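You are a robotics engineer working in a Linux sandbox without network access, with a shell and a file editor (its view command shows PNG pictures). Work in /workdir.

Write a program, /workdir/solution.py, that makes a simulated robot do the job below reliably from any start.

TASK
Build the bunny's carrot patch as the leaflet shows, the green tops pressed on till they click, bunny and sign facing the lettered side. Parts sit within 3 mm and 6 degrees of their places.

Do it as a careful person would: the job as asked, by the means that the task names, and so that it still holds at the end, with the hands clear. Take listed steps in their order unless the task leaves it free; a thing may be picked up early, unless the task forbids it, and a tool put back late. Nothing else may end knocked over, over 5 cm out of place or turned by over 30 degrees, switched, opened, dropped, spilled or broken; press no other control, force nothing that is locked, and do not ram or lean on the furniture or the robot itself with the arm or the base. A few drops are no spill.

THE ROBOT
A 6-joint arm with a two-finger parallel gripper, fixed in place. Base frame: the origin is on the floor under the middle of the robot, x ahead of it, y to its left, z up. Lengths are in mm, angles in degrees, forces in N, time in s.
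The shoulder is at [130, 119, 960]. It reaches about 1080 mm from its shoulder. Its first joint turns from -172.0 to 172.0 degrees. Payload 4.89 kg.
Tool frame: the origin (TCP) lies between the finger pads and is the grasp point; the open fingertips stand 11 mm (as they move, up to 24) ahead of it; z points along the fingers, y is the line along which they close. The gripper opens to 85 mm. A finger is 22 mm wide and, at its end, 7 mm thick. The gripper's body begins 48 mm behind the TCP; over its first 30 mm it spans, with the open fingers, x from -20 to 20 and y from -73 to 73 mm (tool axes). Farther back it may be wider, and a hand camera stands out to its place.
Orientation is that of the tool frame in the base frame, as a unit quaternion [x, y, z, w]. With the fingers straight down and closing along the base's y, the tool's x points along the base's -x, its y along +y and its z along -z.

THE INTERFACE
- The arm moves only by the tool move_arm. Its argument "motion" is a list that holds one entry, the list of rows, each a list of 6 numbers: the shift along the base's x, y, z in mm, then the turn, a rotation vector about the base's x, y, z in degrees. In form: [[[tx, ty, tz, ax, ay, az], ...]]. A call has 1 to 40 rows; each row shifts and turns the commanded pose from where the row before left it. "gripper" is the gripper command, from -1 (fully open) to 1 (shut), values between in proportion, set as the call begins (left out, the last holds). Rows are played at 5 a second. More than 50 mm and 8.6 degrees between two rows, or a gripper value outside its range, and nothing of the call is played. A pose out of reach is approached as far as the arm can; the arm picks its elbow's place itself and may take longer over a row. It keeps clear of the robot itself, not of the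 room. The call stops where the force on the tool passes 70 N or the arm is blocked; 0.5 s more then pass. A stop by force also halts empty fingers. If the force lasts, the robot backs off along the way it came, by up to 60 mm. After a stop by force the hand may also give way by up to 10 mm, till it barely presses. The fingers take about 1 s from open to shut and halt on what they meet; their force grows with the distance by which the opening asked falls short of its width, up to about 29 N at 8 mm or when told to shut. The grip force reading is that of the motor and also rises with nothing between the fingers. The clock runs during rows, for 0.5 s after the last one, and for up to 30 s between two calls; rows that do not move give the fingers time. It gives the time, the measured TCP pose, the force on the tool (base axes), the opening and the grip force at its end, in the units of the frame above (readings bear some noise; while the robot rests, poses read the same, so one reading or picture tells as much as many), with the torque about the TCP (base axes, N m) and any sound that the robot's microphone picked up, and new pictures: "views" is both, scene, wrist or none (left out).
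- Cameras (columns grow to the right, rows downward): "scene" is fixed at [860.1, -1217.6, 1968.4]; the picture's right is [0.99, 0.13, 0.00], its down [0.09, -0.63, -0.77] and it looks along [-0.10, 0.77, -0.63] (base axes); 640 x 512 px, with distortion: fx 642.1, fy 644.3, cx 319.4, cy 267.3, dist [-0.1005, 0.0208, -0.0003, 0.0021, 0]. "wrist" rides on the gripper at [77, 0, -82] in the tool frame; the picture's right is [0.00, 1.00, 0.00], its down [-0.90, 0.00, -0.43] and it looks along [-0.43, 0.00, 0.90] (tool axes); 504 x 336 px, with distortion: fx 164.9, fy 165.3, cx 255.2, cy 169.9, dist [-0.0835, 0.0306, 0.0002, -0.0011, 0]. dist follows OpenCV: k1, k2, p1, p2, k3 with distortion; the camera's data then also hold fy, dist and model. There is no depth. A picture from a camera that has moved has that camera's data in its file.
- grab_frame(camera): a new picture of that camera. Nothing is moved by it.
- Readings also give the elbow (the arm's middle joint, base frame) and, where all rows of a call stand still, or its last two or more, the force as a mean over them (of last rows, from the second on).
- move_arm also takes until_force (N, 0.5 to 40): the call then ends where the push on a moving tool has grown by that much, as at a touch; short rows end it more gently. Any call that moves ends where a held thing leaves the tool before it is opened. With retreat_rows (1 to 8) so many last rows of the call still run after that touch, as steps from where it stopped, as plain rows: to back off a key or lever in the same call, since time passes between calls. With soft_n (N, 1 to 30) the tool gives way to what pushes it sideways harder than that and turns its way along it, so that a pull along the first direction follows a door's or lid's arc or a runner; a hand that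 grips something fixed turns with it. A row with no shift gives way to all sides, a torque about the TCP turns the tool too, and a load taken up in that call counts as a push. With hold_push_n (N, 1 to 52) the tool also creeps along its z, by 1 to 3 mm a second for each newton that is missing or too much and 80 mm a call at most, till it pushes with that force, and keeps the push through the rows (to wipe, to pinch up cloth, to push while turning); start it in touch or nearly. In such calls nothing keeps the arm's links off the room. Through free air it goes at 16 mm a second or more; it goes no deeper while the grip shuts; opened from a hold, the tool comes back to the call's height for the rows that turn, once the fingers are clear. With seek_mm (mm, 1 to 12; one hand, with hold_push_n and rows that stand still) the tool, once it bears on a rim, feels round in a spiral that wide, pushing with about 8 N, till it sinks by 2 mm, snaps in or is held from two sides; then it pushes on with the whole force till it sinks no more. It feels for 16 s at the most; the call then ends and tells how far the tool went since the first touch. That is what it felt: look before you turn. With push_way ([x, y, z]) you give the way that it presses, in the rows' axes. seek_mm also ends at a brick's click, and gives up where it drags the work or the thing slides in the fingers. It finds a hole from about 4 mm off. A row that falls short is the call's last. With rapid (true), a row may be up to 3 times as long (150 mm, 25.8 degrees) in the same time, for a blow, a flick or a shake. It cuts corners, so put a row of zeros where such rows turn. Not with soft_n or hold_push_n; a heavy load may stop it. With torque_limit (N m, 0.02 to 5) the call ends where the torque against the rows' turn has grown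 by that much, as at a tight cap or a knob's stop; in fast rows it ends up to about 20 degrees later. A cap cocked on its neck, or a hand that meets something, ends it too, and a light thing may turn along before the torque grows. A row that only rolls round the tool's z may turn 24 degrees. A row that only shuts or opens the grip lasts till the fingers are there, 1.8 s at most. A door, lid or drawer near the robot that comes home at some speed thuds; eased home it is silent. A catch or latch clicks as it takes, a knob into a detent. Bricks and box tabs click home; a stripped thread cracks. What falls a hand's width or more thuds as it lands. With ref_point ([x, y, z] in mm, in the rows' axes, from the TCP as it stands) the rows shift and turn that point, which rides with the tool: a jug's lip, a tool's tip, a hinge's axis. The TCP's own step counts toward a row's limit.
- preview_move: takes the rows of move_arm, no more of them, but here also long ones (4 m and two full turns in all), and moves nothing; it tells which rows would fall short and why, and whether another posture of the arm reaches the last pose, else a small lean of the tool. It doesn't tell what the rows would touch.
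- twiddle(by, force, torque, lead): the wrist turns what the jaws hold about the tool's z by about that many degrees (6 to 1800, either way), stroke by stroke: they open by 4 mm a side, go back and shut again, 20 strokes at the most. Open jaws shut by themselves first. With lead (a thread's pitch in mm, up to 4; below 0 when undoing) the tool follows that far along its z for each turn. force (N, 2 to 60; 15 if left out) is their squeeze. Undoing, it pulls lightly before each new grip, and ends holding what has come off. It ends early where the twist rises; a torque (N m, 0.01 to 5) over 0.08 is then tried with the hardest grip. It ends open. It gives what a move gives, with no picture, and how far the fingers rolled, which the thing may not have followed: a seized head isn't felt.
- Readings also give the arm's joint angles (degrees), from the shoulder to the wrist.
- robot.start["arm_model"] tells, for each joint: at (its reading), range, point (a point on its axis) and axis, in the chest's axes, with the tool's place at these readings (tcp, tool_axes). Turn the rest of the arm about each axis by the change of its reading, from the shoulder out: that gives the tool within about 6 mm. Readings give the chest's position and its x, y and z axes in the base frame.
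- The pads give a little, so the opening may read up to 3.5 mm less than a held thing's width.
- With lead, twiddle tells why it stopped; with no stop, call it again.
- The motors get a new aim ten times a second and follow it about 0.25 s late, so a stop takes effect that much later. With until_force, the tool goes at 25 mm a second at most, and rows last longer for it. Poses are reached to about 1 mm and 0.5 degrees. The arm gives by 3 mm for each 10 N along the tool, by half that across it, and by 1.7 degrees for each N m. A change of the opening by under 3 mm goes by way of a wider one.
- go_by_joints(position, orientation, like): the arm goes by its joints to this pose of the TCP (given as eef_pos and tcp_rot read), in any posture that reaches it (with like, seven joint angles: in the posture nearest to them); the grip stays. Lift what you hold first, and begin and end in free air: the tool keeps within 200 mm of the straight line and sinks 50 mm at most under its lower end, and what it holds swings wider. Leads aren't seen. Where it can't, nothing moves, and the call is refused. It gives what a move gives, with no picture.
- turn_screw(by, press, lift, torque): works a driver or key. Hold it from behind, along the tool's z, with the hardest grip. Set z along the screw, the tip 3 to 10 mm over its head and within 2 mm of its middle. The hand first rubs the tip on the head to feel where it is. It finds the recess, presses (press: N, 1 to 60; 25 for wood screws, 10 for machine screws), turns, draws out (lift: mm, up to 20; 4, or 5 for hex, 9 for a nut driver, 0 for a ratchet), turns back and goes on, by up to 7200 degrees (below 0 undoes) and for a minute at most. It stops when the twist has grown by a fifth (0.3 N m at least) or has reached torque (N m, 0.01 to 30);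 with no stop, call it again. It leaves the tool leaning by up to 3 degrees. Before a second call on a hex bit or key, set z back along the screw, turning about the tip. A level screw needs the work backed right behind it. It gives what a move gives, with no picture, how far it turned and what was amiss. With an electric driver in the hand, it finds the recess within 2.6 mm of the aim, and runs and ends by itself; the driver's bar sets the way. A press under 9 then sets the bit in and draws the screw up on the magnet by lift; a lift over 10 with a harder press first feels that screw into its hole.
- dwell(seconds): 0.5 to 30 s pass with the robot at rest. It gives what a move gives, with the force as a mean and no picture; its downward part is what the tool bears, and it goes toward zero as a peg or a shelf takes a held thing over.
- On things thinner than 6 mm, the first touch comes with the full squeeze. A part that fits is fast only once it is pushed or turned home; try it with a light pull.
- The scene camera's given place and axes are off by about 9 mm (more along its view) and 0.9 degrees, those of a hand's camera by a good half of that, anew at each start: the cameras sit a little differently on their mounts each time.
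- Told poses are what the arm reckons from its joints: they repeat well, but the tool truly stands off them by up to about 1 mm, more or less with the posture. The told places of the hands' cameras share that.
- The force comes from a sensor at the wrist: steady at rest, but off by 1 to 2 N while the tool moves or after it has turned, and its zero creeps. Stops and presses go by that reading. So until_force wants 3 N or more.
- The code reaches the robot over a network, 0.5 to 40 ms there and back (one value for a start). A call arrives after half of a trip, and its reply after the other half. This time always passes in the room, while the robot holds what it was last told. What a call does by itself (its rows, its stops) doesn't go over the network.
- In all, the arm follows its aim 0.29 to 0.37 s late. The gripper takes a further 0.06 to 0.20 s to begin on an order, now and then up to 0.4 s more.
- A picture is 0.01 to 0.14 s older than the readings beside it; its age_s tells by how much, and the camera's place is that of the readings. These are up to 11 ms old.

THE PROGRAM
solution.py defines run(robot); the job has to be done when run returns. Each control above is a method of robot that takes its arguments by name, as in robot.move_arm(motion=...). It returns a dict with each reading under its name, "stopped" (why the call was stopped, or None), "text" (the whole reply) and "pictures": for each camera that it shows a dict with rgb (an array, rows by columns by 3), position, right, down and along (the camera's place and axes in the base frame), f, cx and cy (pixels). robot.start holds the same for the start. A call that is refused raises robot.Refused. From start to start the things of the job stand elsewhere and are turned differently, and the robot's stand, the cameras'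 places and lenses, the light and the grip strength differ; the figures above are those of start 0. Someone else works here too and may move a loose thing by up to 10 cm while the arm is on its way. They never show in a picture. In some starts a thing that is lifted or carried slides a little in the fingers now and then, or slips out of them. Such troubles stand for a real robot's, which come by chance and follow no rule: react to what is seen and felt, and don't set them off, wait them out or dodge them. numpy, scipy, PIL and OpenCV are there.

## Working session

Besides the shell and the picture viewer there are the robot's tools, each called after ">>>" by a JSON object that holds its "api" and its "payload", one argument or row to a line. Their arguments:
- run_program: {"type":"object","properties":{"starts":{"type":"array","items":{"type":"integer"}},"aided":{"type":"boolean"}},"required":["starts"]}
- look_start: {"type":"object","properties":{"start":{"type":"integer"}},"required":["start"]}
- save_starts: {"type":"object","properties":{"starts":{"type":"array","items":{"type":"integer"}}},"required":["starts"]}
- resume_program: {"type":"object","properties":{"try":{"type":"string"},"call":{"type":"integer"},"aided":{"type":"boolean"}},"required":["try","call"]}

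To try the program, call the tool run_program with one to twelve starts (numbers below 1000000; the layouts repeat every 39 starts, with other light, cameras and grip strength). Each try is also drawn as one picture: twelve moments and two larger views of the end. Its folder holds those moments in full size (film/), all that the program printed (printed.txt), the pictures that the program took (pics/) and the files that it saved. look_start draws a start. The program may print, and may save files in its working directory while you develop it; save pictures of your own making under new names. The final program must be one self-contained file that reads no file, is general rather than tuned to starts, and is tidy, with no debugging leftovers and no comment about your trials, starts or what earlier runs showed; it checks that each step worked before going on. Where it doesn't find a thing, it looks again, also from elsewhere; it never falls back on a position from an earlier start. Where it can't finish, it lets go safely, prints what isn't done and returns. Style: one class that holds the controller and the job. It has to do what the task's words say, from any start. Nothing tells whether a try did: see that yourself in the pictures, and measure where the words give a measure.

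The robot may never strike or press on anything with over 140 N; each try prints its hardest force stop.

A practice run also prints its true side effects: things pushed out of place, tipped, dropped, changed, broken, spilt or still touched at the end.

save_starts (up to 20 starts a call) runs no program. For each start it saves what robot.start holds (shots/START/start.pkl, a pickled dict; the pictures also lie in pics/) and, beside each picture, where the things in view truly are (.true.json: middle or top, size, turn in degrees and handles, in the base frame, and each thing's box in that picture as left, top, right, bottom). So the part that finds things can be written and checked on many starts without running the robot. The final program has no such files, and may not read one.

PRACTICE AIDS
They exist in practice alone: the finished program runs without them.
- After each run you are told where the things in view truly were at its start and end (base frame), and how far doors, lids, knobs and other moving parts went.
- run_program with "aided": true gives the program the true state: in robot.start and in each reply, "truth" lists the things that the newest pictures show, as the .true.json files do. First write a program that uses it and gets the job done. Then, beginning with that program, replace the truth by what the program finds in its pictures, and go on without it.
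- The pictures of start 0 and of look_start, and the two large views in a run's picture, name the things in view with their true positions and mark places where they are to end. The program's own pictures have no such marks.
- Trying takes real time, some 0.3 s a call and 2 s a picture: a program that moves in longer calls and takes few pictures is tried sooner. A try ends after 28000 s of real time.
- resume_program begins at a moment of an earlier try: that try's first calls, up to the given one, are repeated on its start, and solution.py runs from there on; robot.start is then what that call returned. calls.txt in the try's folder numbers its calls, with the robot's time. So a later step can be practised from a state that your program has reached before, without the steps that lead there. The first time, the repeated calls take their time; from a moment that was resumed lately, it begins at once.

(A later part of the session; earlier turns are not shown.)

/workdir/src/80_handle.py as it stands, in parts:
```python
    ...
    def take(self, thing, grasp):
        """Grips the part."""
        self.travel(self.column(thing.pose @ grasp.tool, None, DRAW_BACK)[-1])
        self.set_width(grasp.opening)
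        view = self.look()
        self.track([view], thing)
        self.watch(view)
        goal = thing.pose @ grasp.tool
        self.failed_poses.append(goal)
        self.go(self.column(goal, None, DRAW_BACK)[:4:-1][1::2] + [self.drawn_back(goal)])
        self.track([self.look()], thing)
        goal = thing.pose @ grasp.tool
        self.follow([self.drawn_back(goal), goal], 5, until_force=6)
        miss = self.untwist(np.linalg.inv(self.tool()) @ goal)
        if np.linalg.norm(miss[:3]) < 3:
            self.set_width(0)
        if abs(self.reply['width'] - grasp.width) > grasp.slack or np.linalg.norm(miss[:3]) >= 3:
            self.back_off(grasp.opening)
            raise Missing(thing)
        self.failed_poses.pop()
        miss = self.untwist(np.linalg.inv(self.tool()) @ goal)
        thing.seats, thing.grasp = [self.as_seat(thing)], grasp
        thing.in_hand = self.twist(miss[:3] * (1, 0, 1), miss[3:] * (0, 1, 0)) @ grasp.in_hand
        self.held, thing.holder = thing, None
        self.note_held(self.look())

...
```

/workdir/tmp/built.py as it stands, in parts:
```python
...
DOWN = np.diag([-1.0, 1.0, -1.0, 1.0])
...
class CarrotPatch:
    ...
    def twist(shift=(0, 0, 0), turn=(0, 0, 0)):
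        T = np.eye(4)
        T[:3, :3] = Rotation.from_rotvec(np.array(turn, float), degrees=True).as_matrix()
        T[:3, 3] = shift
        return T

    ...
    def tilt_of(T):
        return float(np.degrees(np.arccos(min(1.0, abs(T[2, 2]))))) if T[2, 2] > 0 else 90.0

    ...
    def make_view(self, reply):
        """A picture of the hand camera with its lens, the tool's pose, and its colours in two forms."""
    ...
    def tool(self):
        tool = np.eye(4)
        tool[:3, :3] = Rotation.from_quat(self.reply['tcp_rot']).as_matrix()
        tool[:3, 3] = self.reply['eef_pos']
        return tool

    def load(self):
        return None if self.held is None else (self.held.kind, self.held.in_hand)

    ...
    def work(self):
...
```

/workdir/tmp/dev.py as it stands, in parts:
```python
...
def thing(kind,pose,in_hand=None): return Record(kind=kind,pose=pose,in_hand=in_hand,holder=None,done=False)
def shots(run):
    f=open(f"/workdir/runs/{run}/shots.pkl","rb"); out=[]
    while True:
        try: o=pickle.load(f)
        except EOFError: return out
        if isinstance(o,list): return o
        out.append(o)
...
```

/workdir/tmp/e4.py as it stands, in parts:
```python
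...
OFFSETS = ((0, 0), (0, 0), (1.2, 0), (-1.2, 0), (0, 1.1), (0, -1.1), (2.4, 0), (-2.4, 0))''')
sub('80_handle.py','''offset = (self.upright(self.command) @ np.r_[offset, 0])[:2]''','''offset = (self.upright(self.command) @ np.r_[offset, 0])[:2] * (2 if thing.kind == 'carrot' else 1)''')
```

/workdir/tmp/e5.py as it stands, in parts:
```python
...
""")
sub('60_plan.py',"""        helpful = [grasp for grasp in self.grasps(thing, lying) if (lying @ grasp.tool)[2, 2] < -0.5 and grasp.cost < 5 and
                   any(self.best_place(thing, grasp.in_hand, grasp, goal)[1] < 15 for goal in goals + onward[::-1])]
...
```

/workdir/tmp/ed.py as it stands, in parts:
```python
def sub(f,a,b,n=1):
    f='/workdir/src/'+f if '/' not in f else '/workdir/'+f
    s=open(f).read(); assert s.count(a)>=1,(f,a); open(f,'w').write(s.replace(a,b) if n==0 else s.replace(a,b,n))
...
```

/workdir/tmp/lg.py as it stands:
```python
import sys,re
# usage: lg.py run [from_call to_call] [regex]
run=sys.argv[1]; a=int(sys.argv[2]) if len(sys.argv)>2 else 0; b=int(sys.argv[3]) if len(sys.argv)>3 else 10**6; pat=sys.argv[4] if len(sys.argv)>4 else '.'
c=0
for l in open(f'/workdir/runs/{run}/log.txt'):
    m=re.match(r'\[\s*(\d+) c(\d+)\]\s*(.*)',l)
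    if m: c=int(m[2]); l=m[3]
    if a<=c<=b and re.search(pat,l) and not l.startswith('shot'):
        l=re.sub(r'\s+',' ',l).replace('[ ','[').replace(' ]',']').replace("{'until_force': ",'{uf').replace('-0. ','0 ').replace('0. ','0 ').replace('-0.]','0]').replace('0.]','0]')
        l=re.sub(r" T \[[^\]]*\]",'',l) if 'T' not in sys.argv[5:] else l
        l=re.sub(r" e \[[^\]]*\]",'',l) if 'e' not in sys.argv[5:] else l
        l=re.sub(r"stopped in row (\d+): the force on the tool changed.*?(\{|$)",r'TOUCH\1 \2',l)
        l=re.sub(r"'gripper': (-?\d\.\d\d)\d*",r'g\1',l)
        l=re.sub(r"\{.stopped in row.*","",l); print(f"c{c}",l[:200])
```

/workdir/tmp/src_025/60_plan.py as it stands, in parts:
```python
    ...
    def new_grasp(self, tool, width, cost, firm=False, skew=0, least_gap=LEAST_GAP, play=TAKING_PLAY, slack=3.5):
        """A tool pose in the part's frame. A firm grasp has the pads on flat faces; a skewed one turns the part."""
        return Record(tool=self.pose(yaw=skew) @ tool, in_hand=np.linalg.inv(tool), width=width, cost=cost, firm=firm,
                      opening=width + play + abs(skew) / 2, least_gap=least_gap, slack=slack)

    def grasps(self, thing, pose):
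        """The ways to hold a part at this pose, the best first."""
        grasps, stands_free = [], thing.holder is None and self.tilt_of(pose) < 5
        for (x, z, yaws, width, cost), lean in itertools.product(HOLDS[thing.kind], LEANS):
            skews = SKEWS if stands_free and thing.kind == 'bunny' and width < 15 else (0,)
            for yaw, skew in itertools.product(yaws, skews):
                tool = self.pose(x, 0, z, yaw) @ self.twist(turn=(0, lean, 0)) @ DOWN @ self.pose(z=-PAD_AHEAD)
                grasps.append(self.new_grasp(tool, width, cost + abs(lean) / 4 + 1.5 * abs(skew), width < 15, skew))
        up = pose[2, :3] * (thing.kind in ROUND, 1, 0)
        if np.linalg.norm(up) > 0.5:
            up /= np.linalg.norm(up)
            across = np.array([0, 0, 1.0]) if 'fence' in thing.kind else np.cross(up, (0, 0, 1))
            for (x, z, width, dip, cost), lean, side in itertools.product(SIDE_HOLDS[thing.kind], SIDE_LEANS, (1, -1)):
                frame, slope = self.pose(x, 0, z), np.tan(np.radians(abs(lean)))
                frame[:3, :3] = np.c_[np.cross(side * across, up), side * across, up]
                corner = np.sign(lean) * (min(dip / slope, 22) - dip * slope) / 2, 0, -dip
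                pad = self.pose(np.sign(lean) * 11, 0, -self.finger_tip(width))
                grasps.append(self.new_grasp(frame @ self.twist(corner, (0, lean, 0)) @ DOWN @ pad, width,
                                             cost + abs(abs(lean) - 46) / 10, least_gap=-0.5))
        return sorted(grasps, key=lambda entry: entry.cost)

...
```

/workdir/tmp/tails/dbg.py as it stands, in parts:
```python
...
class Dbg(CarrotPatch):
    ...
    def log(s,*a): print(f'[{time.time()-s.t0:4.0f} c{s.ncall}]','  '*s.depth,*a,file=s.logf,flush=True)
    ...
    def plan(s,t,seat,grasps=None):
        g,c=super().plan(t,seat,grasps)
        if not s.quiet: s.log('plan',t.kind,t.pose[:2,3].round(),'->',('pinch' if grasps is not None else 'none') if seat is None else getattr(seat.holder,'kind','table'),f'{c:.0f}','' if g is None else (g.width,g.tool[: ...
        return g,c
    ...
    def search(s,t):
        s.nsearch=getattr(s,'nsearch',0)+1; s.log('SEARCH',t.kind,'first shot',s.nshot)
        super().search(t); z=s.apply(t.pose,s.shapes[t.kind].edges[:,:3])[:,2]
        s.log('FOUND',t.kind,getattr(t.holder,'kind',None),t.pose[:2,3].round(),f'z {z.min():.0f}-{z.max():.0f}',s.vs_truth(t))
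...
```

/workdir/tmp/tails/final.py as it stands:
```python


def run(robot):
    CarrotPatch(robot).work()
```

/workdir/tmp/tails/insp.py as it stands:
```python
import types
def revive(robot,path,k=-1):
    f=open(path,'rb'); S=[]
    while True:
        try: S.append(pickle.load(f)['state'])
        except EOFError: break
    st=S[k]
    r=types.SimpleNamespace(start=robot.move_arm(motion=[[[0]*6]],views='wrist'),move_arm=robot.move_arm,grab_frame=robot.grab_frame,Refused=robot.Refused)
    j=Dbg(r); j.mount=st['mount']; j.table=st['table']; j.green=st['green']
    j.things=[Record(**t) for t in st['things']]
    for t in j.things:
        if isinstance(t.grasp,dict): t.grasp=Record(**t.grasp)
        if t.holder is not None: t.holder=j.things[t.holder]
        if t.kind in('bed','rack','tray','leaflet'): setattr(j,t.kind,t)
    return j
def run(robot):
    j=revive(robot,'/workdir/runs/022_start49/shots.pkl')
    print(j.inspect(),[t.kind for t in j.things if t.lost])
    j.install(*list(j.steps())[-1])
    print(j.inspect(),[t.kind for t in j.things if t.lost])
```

View /workdir/tmp/a.png

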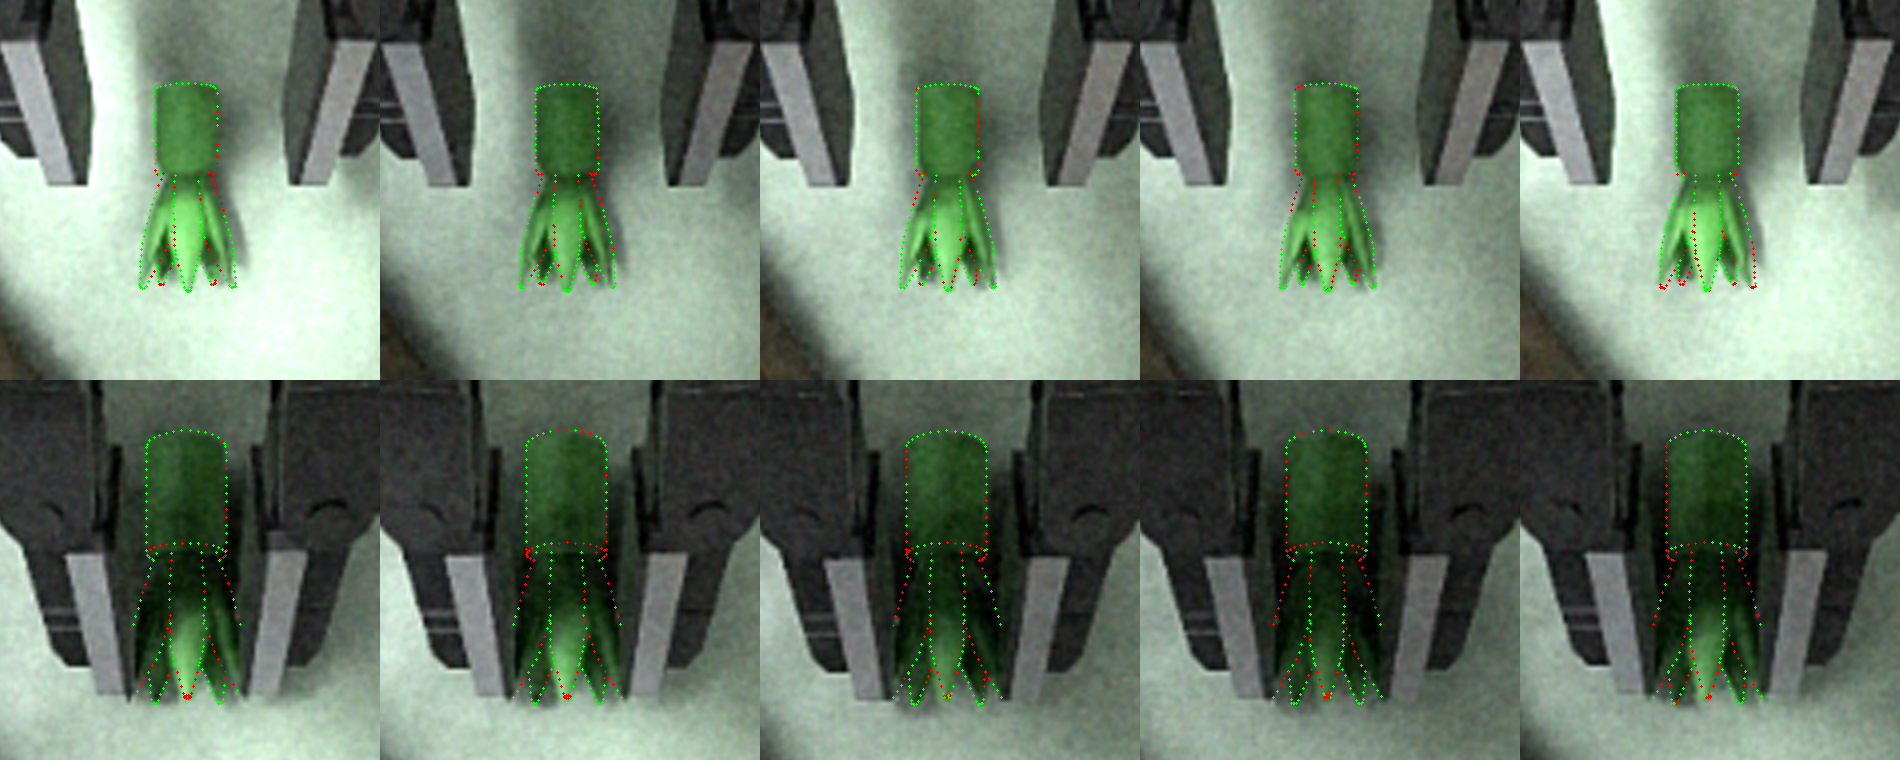

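```bash
cd /workdir && cat > tmp/t72.py <<'E'
import glob,re,collections
rows=[]
for f in sorted(glob.glob('runs/02[0-9]_*/log.txt')):
    L=open(f).read().split('\n'); plan=None
    for i,l in enumerate(L):
        m=re.search(r'plan ([a-z ]+?) \[.*-> (\w+) \d+ \((?:np.float64\()?([\d.]+)\)?, array\(\[(.*?)\]\), (\d+)\)',l)
        if m: plan=m
        if '> take' in l and plan:
            w=None; res='ok'; moves=0
            for l2 in L[i+1:i+60]:
                if "'gripper': 1.0" in l2 and w is None: w=float(re.search(r' w ([\d.]+)',l2)[1]); continue
                if w is None and 'TROUBLE' in l2: res='miss'; break
                if w is not None:
                    if 'DROP' in l2:
                        r=re.search(r'row (\d+)',l2); res='drop%s'%(r[1] if r else '-inj'); break
                    if 'TROUBLE' in l2: res='badwidth'; break
                    if ' move ' in l2: break
            rows.append((plan[1],plan[2]=='pinch',round(float(plan[3])),int(plan[5]),w,res,f.split('/')[1]))
D=collections.defaultdict(list)
for k,p,wd,lean,w,res,run in rows:
    if k in('top','carrot') and (lean>20 or p): D[(k,'pinch' if p else wd,lean if not p else 0)].append(f'{w}:{res}' if res!='ok' else f'{w}')
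for k in sorted(D,key=str): print(k,*D[k])
E
python3 tmp/t72.py; grep -n "def plan(s" -A3 tmp/tails/dbg.py | cut -c200-420
```

```text
('carrot', 'pinch', 0) 0.0 None:miss None:miss None:miss 0.0 0.0 0.0 21.6:drop4 None:miss 26.4 22.4 26.5 26.5:drop9 26.5
('carrot', 24, 23) 23.9
('carrot', 24, 25) 23.4 23.4:drop10 23.7 None:miss
('carrot', 24, 33) 24.0
('carrot', 26, 23) 26.5 26.2
('carrot', 26, 24) 25.9:drop16 25.9 26.0 26.0 26.0 25.9 25.9 26.0 26.0 26.1 26.0 25.5 None:miss 25.8 26.2 25.9 25.7 None:miss 26.0 26.0 26.1 26.0 25.6 26.0 26.0 26.0 25.5 26.0 26.0 26.0 26.0 25.6 25.9 25.9 25.9 25.6 25.6 26.0 25.9 26.3:drop10 26.0 25.9 26.1 25.7 25.6 26.0 25.8:drop14 25.5
('carrot', 26, 25) 26.5 26.4
('carrot', 26, 32) 26.1 26.0 26.4 25.9
('carrot', 26, 33) 26.2 26.0 26.9
('carrot', 26, 43) 26.4
('carrot', 26, 48) 25.2
('carrot', 26, 49) 26.0 26.3 26.0
('carrot', 26, 57) None:miss 26.4 26.0 25.9:drop10 25.9
('top', 'pinch', 0) 46.4 0.0 20.0 49.7 15.3 49.0 None:miss None:miss
('top', 21, 23) 22.0
('top', 21, 33) 21.6
('top', 21, 35) 20.0:drop4 20.0:drop4 20.5:drop3 20.5:drop4 20.0
('top', 21, 39) 20.8
('top', 21, 41) 21.2 21.6:drop8 21.6:drop12 22.0


e else (g.width,g.tool[:3,3].round(),round(np.degrees(np.arccos(min(1,-(t.pose@g.tool)[2,2]))))))
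```

```bash
cd /workdir/tmp && python3 - <<'E'
from ed import *
sub('60_plan.py',"""                grasps.append(self.new_grasp(frame @ self.twist(corner, (0, lean, 0)) @ DOWN @ pad, width,
                                             cost + abs(abs(lean) - 46) / 10, least_gap=-0.5))
""","""                tool = frame @ self.twist(corner, (0, lean, 0)) @ DOWN @ pad
                under_leaves = thing.kind == 'top' and z > 20 and tool[2, 2] > -0.1
                grasps.append(self.new_grasp(tool, width, cost + abs(abs(lean) - 46) / 10 + 25 * under_leaves,
                                             least_gap=-0.5))
""")
sub('80_handle.py',"""        self.failed_poses.pop()
""","""        if self.tilt_of(thing.pose) < 45:
            self.failed_poses.pop()
""")
sub('80_handle.py','''"""Grips the part."""''','''"""Grips the part. Should a lying one slip out, the same hold is shunned the next time."""''')
s=open('tails/insp.py').read()
head=s[:s.index('def run(robot)')].replace("def revive(robot,path,k=-1):","def revive(robot,path,call):").replace("S.append(pickle.load(f)['state'])","o=pickle.load(f); S+=[o['state']]*(o['call']<=call)").replace("st=S[k]","st=S[-1]").replace("j=Dbg(r);","j=Dbg(r); j.overview=[j.make_view(o) for o in O if not setattr(j,'reply',o)]; j.reply=r.start;").replace("S=[]","S=[]; O=[]").replace("S+=[o['state']]*(o['call']<=call)","S+=[o['state']]*(o['call']<=call); O+=[o]*(o['call']<=27)")
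open('tails/cont.py','w').write(head+'''def run(robot):
    j=revive(robot,'/workdir/runs/025_start210/shots.pkl',225)
    j.survey=lambda:None
    j.work()
''')
E
cat tails/cont.py; sed -n 222,227p ../runs/025_start210/calls.txt; cd ..; tmp/mk.sh cont
```

```text
import types
def revive(robot,path,call):
    f=open(path,'rb'); S=[]; O=[]
    while True:
        try: o=pickle.load(f); S+=[o['state']]*(o['call']<=call); O+=[o]*(o['call']<=27)
        except EOFError: break
    st=S[-1]
    r=types.SimpleNamespace(start=robot.move_arm(motion=[[[0]*6]],views='wrist'),move_arm=robot.move_arm,grab_frame=robot.grab_frame,Refused=robot.Refused)
    j=Dbg(r); j.overview=[j.make_view(o) for o in O if not setattr(j,'reply',o)]; j.reply=r.start; j.mount=st['mount']; j.table=st['table']; j.green=st['green']
    j.things=[Record(**t) for t in st['things']]
    for t in j.things:
        if isinstance(t.grasp,dict): t.grasp=Record(**t.grasp)
        if t.holder is not None: t.holder=j.things[t.holder]
        if t.kind in('bed','rack','tray','leaflet'): setattr(j,t.kind,t)
    return j
def run(robot):
    j=revive(robot,'/workdir/runs/025_start210/shots.pkl',225)
    j.survey=lambda:None
    j.work()
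222 487.6 s move_arm
223 488.6 s move_arm
224 490.5 s move_arm
225 490.5 s grab_frame
226 497.3 s move_arm
227 498.4 s move_arm
2240 solution.py
```

>>> {"api": "resume_program", "payload": {
  "try": "025_start210",
  "call": 224,
  "aided": true
}}

```text
start 210: the program ran to its end; ended at 765 s after 118 calls; force stops 0; side effects: none; picture: runs/026_start210/film.png
truly, at the start (base frame, mm): garden bed middle [442.0, -243.0, 783.0], turned 162.0 degrees; short picket fence middle [392.0, 49.0, 772.0], turned -103.0 degrees; short picket fence middle [441.0, 38.0, 772.0], turned -103.0 degrees; long picket fence middle [490.0, 27.0, 772.0], turned -103.0 degrees; long picket fence middle [539.0, 16.0, 772.0], turned -103.0 degrees; wooden carrot middle [599.0, -389.0, 781.0], turned -139.0 degrees; wooden carrot middle [396.0, -402.0, 781.0], turned 58.0 degrees; wooden carrot middle [627.0, -283.0, 781.0], turned -103.0 degrees; wooden bunny middle [550.0, -716.0, 805.0], turned 92.0 degrees; carrot sign middle [585.0, -495.0, 811.0], turned -79.0 degrees; carrot top middle [445.0, -507.0, 787.0], turned -79.0 degrees; carrot top middle [457.0, -567.0, 787.0], turned -79.0 degrees; carrot top middle [469.0, -628.0, 787.0], turned -79.0 degrees; leaflet middle [770.0, -297.0, 873.0], turned -93.0 degrees; fence holder middle [465.0, 33.0, 750.0], turned -103.0 degrees; parts holder middle [525.0, -553.0, 756.0], turned -79.0 degrees
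truly, at the end (base frame, mm): garden bed middle [442.0, -243.0, 783.0], turned 162.0 degrees; short picket fence middle [537.0, -273.0, 796.0], turned -108.0 degrees; short picket fence middle [348.0, -212.0, 796.0], turned -108.0 degrees; long picket fence middle [422.0, -305.0, 796.0], turned -18.0 degrees; long picket fence middle [463.0, -180.0, 796.0], turned -18.0 degrees; wooden carrot middle [402.0, -203.0, 789.0], turned -158.0 degrees; wooden carrot middle [497.0, -236.0, 789.0], turned 9.0 degrees; wooden carrot middle [449.0, -219.0, 789.0], turned -92.0 degrees; wooden bunny middle [394.0, -254.0, 813.0], turned 162.0 degrees; carrot sign middle [474.0, -281.0, 813.0], turned 162.0 degrees; carrot top middle [449.0, -220.0, 845.0], turned -108.0 degrees; carrot top middle [402.0, -202.0, 845.0], turned 90.0 degrees; carrot top middle [498.0, -236.0, 845.0], turned 18.0 degrees; leaflet middle [770.0, -297.0, 873.0], turned -93.0 degrees; parts holder middle [525.0, -553.0, 756.0], turned -79.0 degrees; fence holder middle [466.0, 33.0, 750.0], turned -103.0 degrees
The carrot patch is built.
```

```bash
cd /workdir; python3 tmp/lg.py 026_start210 0 120 'install top|DROP|FOUND|lower|MOVED|> take|plan.*\(|move.*(gripper|stopped)|held|check_seated|fit carrot' | cut -c1-190 | head -50
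```

```text
c0 > install top
c0 > install top
c0 > install top
c0 plan top [624. -291.] -> table 50 (21.0, array([19., 0., 27.]), 35)
c0 > take top
c2 move t499 1 {g0.15} -> [622.2, -292.6, 923.7] err [-0.5 -0.4 -0.4 0.1 -0.3 0.2] F [0.4, 0.6, 0.4] w 36.3 0.0 
c7 move t506 1 {'gripper': 1.0} -> [603.3, -305.5, 769.7] err [0 0.6 1.6 -0.3 -0.2 -0.2] F [0.8, 1.1, 3.3] w 20.5 24.9 
c9 DROP top [601.6, -306.1, 787.0] stopped in row 4: the held thing left the tool; the commanded pose is now the measured one 26 {} t 506.9
c23 FOUND top None [620 -294.] z 740-763 vs [-0.2 -0.4 -0.7] yaw 0.9 tilt 85.0/87
c23 plan top [620 -294.] -> table 53 (21.0, array([16., 0., 34.]), 4)
c23 > take top
c25 move t567 1 {g0.15} -> [596.5, -312.5, 922.4] err [0.8 -0.3 -0.2 0 0.2 0.1] F [2.4, 1.1, 2.6] w 36.1 0.0 
c30 move t574 1 {'gripper': 1.0} -> [593.2, -314.9, 766.5] err [-0.2 -0.7 -0.1 0 0.2 -0.1] F [0.5, 0.2, 0.7] w 22.3 24.3 
c33 held top 13 d [0.1 0 0 0 -0.2 -0.1] before vs [0.1 -0.3 -0.5] yaw 56.8 tilt 85.0/87 after vs [0.1 -0.3 -0.4] yaw 55.8 tilt 85.2/87
c35 held top 14 d [0.3 0 -0.1 0 -0.2 -0.2] before vs [0.1 -0.1 -0.5] yaw 55.8 tilt 85.2/87 after vs [-0.1 0 -0.3] yaw 53.1 tilt 85.4/87
c37 move t588 11 {uf4} -> [608.8, -355.5, 766.6] err [0.2 -0.2 12.2 -0.3 0.1 -0.3] F [0.2, -0.7, 0.8] w 22.3 25.1 TOUCH5 
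c37 lower top [0 0] short 0 True 0.2
c38 move t589 1 {g0.31} -> [608.8, -355.5, 766.6] err [0.2 -0.2 0 -0.3 0.1 -0.3] F [0.1, -0.7, 0.1] w 28.8 0.1 
c47 plan top [580 -338.] -> carrot 10 (21.0, array([19., 0., 41.]), 25)
c47 > take top
c49 move t615 1 {g0.15} -> [627.6, -367.8, 924.3] err [-0.3 0.3 -0.2 0.1 0.2 0] F [0.5, -0.2, 0.4] w 36.1 0.0 
c66 FOUND top None [590 -269.] z 740-763 vs [-0.1 -0.1 -0.7] yaw 89.1 tilt 85.0/87
c66 plan top [590 -269.] -> carrot 10 (21.0, array([6., -18., 41.]), 25)
c66 > take top
c68 move t668 1 {g0.15} -> [635.5, -302.7, 924.7] err [-0.5 -0.5 0.2 0.1 0.2 -0.1] F [0.5, -0.3, 0.0] w 36.1 0.1 
c73 move t674 1 {'gripper': 1.0} -> [621.9, -292.9, 769.3] err [0.2 -0.8 0 0.1 0.2 -0.2] F [0.8, -0.1, -0.3] w 21.6 24.5 
c76 held top 31 MOVED d [0 -1. 2.4 -2.4 -0.4 -0.1] before vs [0 0.8 -2.3] yaw 71.7 tilt 0.1/5 after vs [0.2 0.7 0.1] yaw 71.6 tilt 2.6/5
c76 fit carrot [31] sup 0.81 0.83 amt 116 d [-0.7 -0.2 0 0 0 0] vs [0.4 0.5 -0.1] yaw 139.7 tilt 0.0/0
c78 held top 32 d [0 0.1 0 0.1 0 0] before vs [0.4 0.7 0.5] yaw 71.6 tilt 0.1/3 after vs [0.4 0.7 0.5] yaw 71.5 tilt 0.2/3
c78 fit carrot [32] sup 0.82 0.84 amt 103 d [0 0 0 0 0 0] vs [0.1 0 -0.1] yaw 139.7 tilt 0.0/0
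c80 held top 33 d [0 0 0 0 0.1 0] before vs [0.5 -0.3 0.8] yaw 71.6 tilt 0.0/3 after vs [0.5 -0.3 0.9] yaw 71.6 tilt 0.0/3
c80 fit carrot [33] sup 0.80 0.78 amt 128 d [0 0.1 -0.1 0 0 0] vs [0 0.3 0.3] yaw 139.7 tilt 0.1/0
c82 move t690 16 {uf4} -> [401.3, -184.6, 858.7] err [-0.7 -0.3 11.6 -0.1 -0.1 0] F [-0.4, 0.1, -0.3] w 20.5 24.8 TOUCH11 {'heard': 'snap'}
c82 lower top [0 0] short 0 True -0.4
c83 move t691 1 {g0.31} -> [401.3, -184.6, 858.8] err [-0.7 -0.3 0.1 -0.1 -0.1 0] F [-0.2, 0.0, 0.2] w 28.8 0.0 
c85 > check_seated top
c85 fit carrot [34] sup 0.79 0.79 amt 77 d [0.2 -0.3 0 0.1 0 0] vs [0 -1.1 0] yaw 139.8 tilt 0.0/0
c85 plan long fence [539. 15.] -> bed 40 (6.0, array([72., 0., 50]), 16)
c85 > take long fence
c87 move t708 1 {g0.50} -> [519.6, -67.1, 924.5] err [0 -0.8 0.4 0.1 -0.2 0] F [2.3, -1.1, 0.9] w 20.7 0.0 
c92 move t715 1 {'gripper': 1.0} -> [522.3, -55.4, 794.8] err [0.1 -0.6 -0.1 0 -0.2 0.1] F [-0.2, -0.6, -0.1] w 6.0 23.4 
c95 held long fence 38 d [0 0.3 0 0 0.1 -0.2] before vs [-0.5 0.2 -0.3] yaw -0.4 tilt 0.0/0 after vs [-0.4 0.4 -0.4] yaw -0.6 tilt 0.2/0
c97 held long fence 39 d [0 0 0 0 0 0] before vs [0.2 -0.2 -0.7] yaw -0.1 tilt 0.3/0 after vs [0.2 -0.1 -0.6] yaw -0.1 tilt 0.3/0
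c100 move t729 12 {uf4} -> [532.6, -202.7, 834.0] err [0.7 -0.2 9.3 0 0.2 0] F [1.1, -0.6, -0.2] w 6.0 23.3 TOUCH11 
c100 lower long fence [0 0] short 5 True 14.3
c102 held long fence 40 MOVED d [0.4 0.1 -7.5 0.2 -2.1 0] before vs [0.8 0.3 6.9] yaw -0.1 tilt 0.2/2 after vs [0.2 0.5 -0.6] yaw -0.0 tilt 2.0/2
c105 lower long fence [0 0] short 5 False 5.9
c106 move t740 1 {g0.67} -> [534.3, -203.1, 830.3] err [0.3 0 0.6 0.2 -0.2 0] F [-0.4, -0.7, -0.1] w 14.0 0.1 
c108 > check_seated long fence
c116 > check_seated short fence
```

```bash
cd /workdir && ls && ls src tmp/tails && cat tmp/mk.sh && wc -l src/*
```

```text
__pycache__
pics
runs
shots
solution.py
src
start0
tmp
src:
00_head.py
05_init.py
10_geom.py
20_shapes.py
30_fit.py
35_search.py
40_arm.py
50_survey.py
60_plan.py
70_track.py
75_lost.py
80_handle.py
85_free.py
90_job.py

tmp/tails:
arm.py
cont.py
dbg.py
drops.py
final.py
full.py
insp.py
moved.py
stats.py
survey.py
#!/bin/bash
# usage: mk.sh [tail]  -> builds solution.py (tail = dbg.py + tails/<tail>.py); without: the final program
cd /workdir; cat src/*.py > solution.py
if [ -n "$1" ]; then cat tmp/tails/dbg.py tmp/tails/$1.py >> solution.py; else cat tmp/tails/final.py >> solution.py; fi
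python3 -m py_compile solution.py && wc -l solution.py
    93 src/00_head.py
    18 src/05_init.py
   126 src/10_geom.py
   127 src/20_shapes.py
   246 src/30_fit.py
   100 src/35_search.py
   244 src/40_arm.py
   192 src/50_survey.py
   182 src/60_plan.py
   186 src/70_track.py
   217 src/75_lost.py
   139 src/80_handle.py
   138 src/85_free.py
   132 src/90_job.py
  2140 total
```

```bash
cd /workdir && cat src/60_plan.py
```

```text
    # ------------------------------------------------------------------ choosing a grasp and a place

    def new_grasp(self, tool, width, cost, firm=False, skew=0, least_gap=LEAST_GAP, play=TAKING_PLAY, slack=3.5):
        """A tool pose in the part's frame. A firm grasp has the pads on flat faces; a skewed one turns the part."""
        return Record(tool=self.pose(yaw=skew) @ tool, in_hand=np.linalg.inv(tool), width=width, cost=cost, firm=firm,
                      opening=width + play + abs(skew) / 2, least_gap=least_gap, slack=slack)

    def grasps(self, thing, pose):
        """The ways to hold a part at this pose, the best first."""
        grasps, stands_free = [], thing.holder is None and self.tilt_of(pose) < 5
        for (x, z, yaws, width, cost), lean in itertools.product(HOLDS[thing.kind], LEANS):
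            skews = SKEWS if stands_free and thing.kind == 'bunny' and width < 15 else (0,)
            for yaw, skew in itertools.product(yaws, skews):
                tool = self.pose(x, 0, z, yaw) @ self.twist(turn=(0, lean, 0)) @ DOWN @ self.pose(z=-PAD_AHEAD)
                grasps.append(self.new_grasp(tool, width, cost + abs(lean) / 4 + 1.5 * abs(skew), width < 15, skew))
        up = pose[2, :3] * (thing.kind in ROUND, 1, 0)
        if np.linalg.norm(up) > 0.5:
            up /= np.linalg.norm(up)
            across = np.array([0, 0, 1.0]) if 'fence' in thing.kind else np.cross(up, (0, 0, 1))
            for (x, z, width, dip, cost), lean, side in itertools.product(SIDE_HOLDS[thing.kind], SIDE_LEANS, (1, -1)):
                frame, slope = self.pose(x, 0, z), np.tan(np.radians(abs(lean)))
                frame[:3, :3] = np.c_[np.cross(side * across, up), side * across, up]
                corner = np.sign(lean) * (min(dip / slope, 22) - dip * slope) / 2, 0, -dip
                pad = self.pose(np.sign(lean) * 11, 0, -self.finger_tip(width))
                tool = frame @ self.twist(corner, (0, lean, 0)) @ DOWN @ pad
                under_leaves = thing.kind == 'top' and z > 20 and tool[2, 2] > -0.1
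                grasps.append(self.new_grasp(tool, width, cost + abs(abs(lean) - 46) / 10 + 25 * under_leaves,
                                             least_gap=-0.5))
        return sorted(grasps, key=lambda entry: entry.cost)

    def way_cost(self, thing, pose, tool, in_hand, grasp, opening, depth):
        """How awkward it is for the hand to come to the part at this pose, or to leave it, laden or empty."""
        if tool[2, 2] > -0.25 or not self.reachable(tool) or not self.reachable(self.pose(z=depth + 12) @ tool):
            return np.inf
        others, load = self.others(thing), (thing.kind, in_hand)
        if any(self.clearance([tool], width, None, others) < grasp.least_gap for width in (opening, grasp.width)):
            return np.inf
        laden, empty = self.column(tool, load), self.column(tool, None, DRAW_BACK)
        if not all(self.reachable(step) for step in laden + empty):
            return np.inf
        gap = self.clearance(laden + empty, opening, None, others)
        drawn_in = [step for step in laden if not np.allclose(step[:2, 3], tool[:2, 3])]
        if drawn_in:
            gap = min(gap, self.clearance(drawn_in, opening, load, others))
        itself = [Record(kind=thing.kind, pose=pose)]
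        if gap < grasp.least_gap or self.clearance(empty[1:], opening, None, itself) < 1:
            return np.inf
        roll = abs(self.joints_for(tool)[0][5])
        tried = sum(np.linalg.norm(self.row(tool, failed) / np.repeat((12, 20), 3)) < 1 for failed in self.failed_poses)
        return max(0.0, 12 + grasp.least_gap - gap) ** 2 / 6 + 0.3 * len(drawn_in) + roll / 200 + \
            max(0, roll - 150) / 3 + 22 * tried

    def take_cost(self, thing, pose, grasp):
        tool = pose @ grasp.tool
        return grasp.cost + self.way_cost(thing, pose, tool, grasp.in_hand, grasp, grasp.opening, thing.depth)

    @staticmethod
    def seat_pose(seat, place):
        return place.pose if seat.holder is None else seat.holder.pose @ place.pose

    def place_cost(self, thing, in_hand, grasp, seat, place):
        pose = self.pose(z=place.short) @ self.seat_pose(seat, place)
        return place.short + self.way_cost(thing, pose, pose @ np.linalg.inv(in_hand), in_hand, grasp,
                                           grasp.width + LEAVING_PLAY, seat.depth - place.short)

    def best_place(self, thing, in_hand, grasp, seat, known=None):
        """The easiest of the seat's places for the part so held, and its cost."""
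        known, costs = {} if known is None else known, []
        for place in seat.places:
            key = place.short, *(self.seat_pose(seat, place) @ np.linalg.inv(in_hand)).round(2).ravel()
            if key not in known:
                known[key] = self.place_cost(thing, in_hand, grasp, seat, place)
            costs.append(known[key])
        return seat.places[int(np.argmin(costs))], min(costs)

    def plan(self, thing, seat, grasps=None):
        """The best grasp with which the part can be taken and, if there is a seat, set on it; and its cost."""
        best, best_cost, known = None, MOST_COST, {}
        for grasp in self.grasps(thing, thing.pose) if grasps is None else grasps:
            if grasp.cost >= best_cost:
                break
            cost = self.take_cost(thing, thing.pose, grasp)
            if cost < best_cost and seat is not None:
                cost += self.best_place(thing, grasp.in_hand, grasp, seat, known)[1]
            if cost < best_cost:
                best, best_cost = grasp, cost
        return best, best_cost

    @staticmethod
    def new_seat(holder, poses, depth=0.0, shorts=(0,)):
        """Where a part is to stand: its poses in the holder's frame, and how deep it goes in there.

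        Where the hand can't follow it all the way, the part is let go so much short and slides home.
        """
        return Record(holder=holder, depth=depth, places=[Record(pose=pose, short=short) for pose in poses
                                                          for short in shorts])

    def turns(self, pose, step):
        return [pose @ self.pose(yaw=yaw) for yaw in range(0, 360, step)]

    def steps(self):
        """The leaflet's steps in their order: the kind of part, and its seat."""
        def in_bed(kind, x, y, yaw=0, shorts=(0,)):
            rim, depth = (POST_TOP, POST_TOP - BED_TOP) if 'fence' in kind else (BED_TOP, HOLE_DEPTH)
            poses = self.turns(self.pose(x, y, rim - depth, yaw), SYMMETRY[kind])
            return kind, self.new_seat(self.bed, poses, depth, shorts)

        yield in_bed('long fence', 0, 66)
        yield in_bed('short fence', -100, 0, 90)
        yield in_bed('short fence', 100, 0, 90)
        yield in_bed('sign', *SIGN_HOLE)
        yield in_bed('bunny', *BUNNY_HOLE)
        for hole in CARROT_HOLES:
            yield in_bed('carrot', *hole)
        for carrot in [thing for thing in self.riders(self.bed) if thing.kind == 'carrot']:
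            pose = self.pose(z=CARROT_SHOULDER, yaw=self.yaw_of(self.bed.pose) - self.yaw_of(carrot.pose))
            yield 'top', self.new_seat(carrot, self.turns(pose, 18), PEG_LENGTH)
        yield in_bed('long fence', 0, -66, shorts=range(0, 41, 5))

    def bare(self, thing, spots):
        """Which of the spots have the table's green all round them in the overview, wide enough for the part."""
        poses = np.array([self.pose(*spot) for spot in spots])
        masks = [self.open_area(view, self.others(thing)) for view in self.overview]
        ring = self.lathe(((25, 0), (45 + 0.7 * self.shapes[thing.kind].high[0], 0)), 8)
        green = np.min([self.colour_score(self.overview, masks, [('table', 1.0, points)], poses)
                        for points in ring.reshape(2, 8, 3).transpose(1, 0, 2)], 0)
        return green > 0.55 * green.max()

    def free_spots(self, thing, count):
        """Places on the bare table, well within reach, with the most room round them."""
        spots = self.grid(range(150, 900, 25), range(-850, 851, 25), (self.table,))
        radius = np.linalg.norm(spots[:, :2] - SHOULDER[:2], axis=1)
        spots = spots[(radius > 380) & (radius < 820)]
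        room = self.gaps(spots + (0, 0, 10), 0, self.others(thing))
        way = np.linalg.norm(spots - self.bed.pose[:3, 3], axis=1) + np.linalg.norm(spots - thing.pose[:3, 3], axis=1)
        merit = np.where(self.bare(thing, spots) & (room > 40), np.minimum(room, 110) - 0.1 * way, -np.inf)
        chosen = []
        while len(chosen) < count and np.isfinite(merit.max()):
            chosen.append(spots[np.argmax(merit)])
            merit[np.linalg.norm(spots - chosen[-1], axis=1) < 100] = -np.inf
        return [self.pose(*spot) for spot in chosen]

    def has_room(self, thing, pose, holder=None):
        return self.gaps(self.points_of(thing, pose)[::4], 0, self.others(thing, holder)).min() > 10

    def rests(self, thing, goals):
        """Seats where a part can be set down to be taken in a better way for its goals, the most helpful first."""
        def seats(holder, poses, depth=0.0):
            frame = np.eye(4) if holder is None else holder.pose
            poses = [pose for pose in poses if self.has_room(thing, frame @ pose, holder)]
            return [self.new_seat(holder, poses, depth)] if poses else []

        spots, onward = self.free_spots(thing, 4), []
        if thing.kind == 'sign':
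            onward += seats(self.tray, self.turns(self.pose(*TRAY_SIGN, HOLDER_FLOOR), 180), TRAY_TOP - HOLDER_FLOOR)
        for spot in spots * (thing.kind != 'sign' or thing is self.held):
            onward += seats(None, self.turns(spot, 30))
        if 'fence' in thing.kind:
            half = self.shapes[thing.kind].high[0]
            ends = [self.twist((-26.1 * side, 0, half), (0, 90 * side, 0)) for side in (1, -1)]
            slots = [turned for y, _ in RACK_SLOTS for x in (-25, 25)
                     for turned in self.turns(self.pose(x, y, HOLDER_FLOOR), 180)]
            onward += seats(self.rack, [slot @ end for slot in slots for end in ends], RACK_TOP - HOLDER_FLOOR)
        yield from onward
        up = (self.command @ thing.in_hand if thing is self.held else thing.pose)[2, :3]
        lying = max(self.stances(thing.kind)[1:], key=lambda stance: stance[2, :3] @ up)
        helpful = [grasp for grasp in self.grasps(thing, lying)
                   if (lying @ grasp.tool)[2, 2] < -0.5 and grasp.cost < 5 and
                   any(self.best_place(thing, grasp.in_hand, grasp, goal)[1] < 15 for goal in goals + onward[::-1])]
        for spot in spots:
            yield from seats(None, [pose for pose in self.turns(spot, 30) @ lying
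                                    if any(self.take_cost(thing, pose, grasp) < 40 for grasp in helpful)])

    def stances(self, kind):
        """How a part rests on a flat ground at the origin: upright, then on its sides."""
        shape, stances = self.shapes[kind], [np.eye(4)]
        pitch = {'carrot': 85.1, 'top': 85.0}.get(kind, 90.0)
        for yaw in {'carrot': range(0, 360, 15), 'top': range(18, 360, 72)}.get(kind, (0, 180)):
            pose = self.twist(turn=(pitch, 0, 0)) @ self.pose(z=-shape.high[2] / 2, yaw=yaw)
            stances.append(self.pose(z=-self.apply(pose, shape.edges[:, :3])[:, 2].min()) @ pose)
        return stances
```

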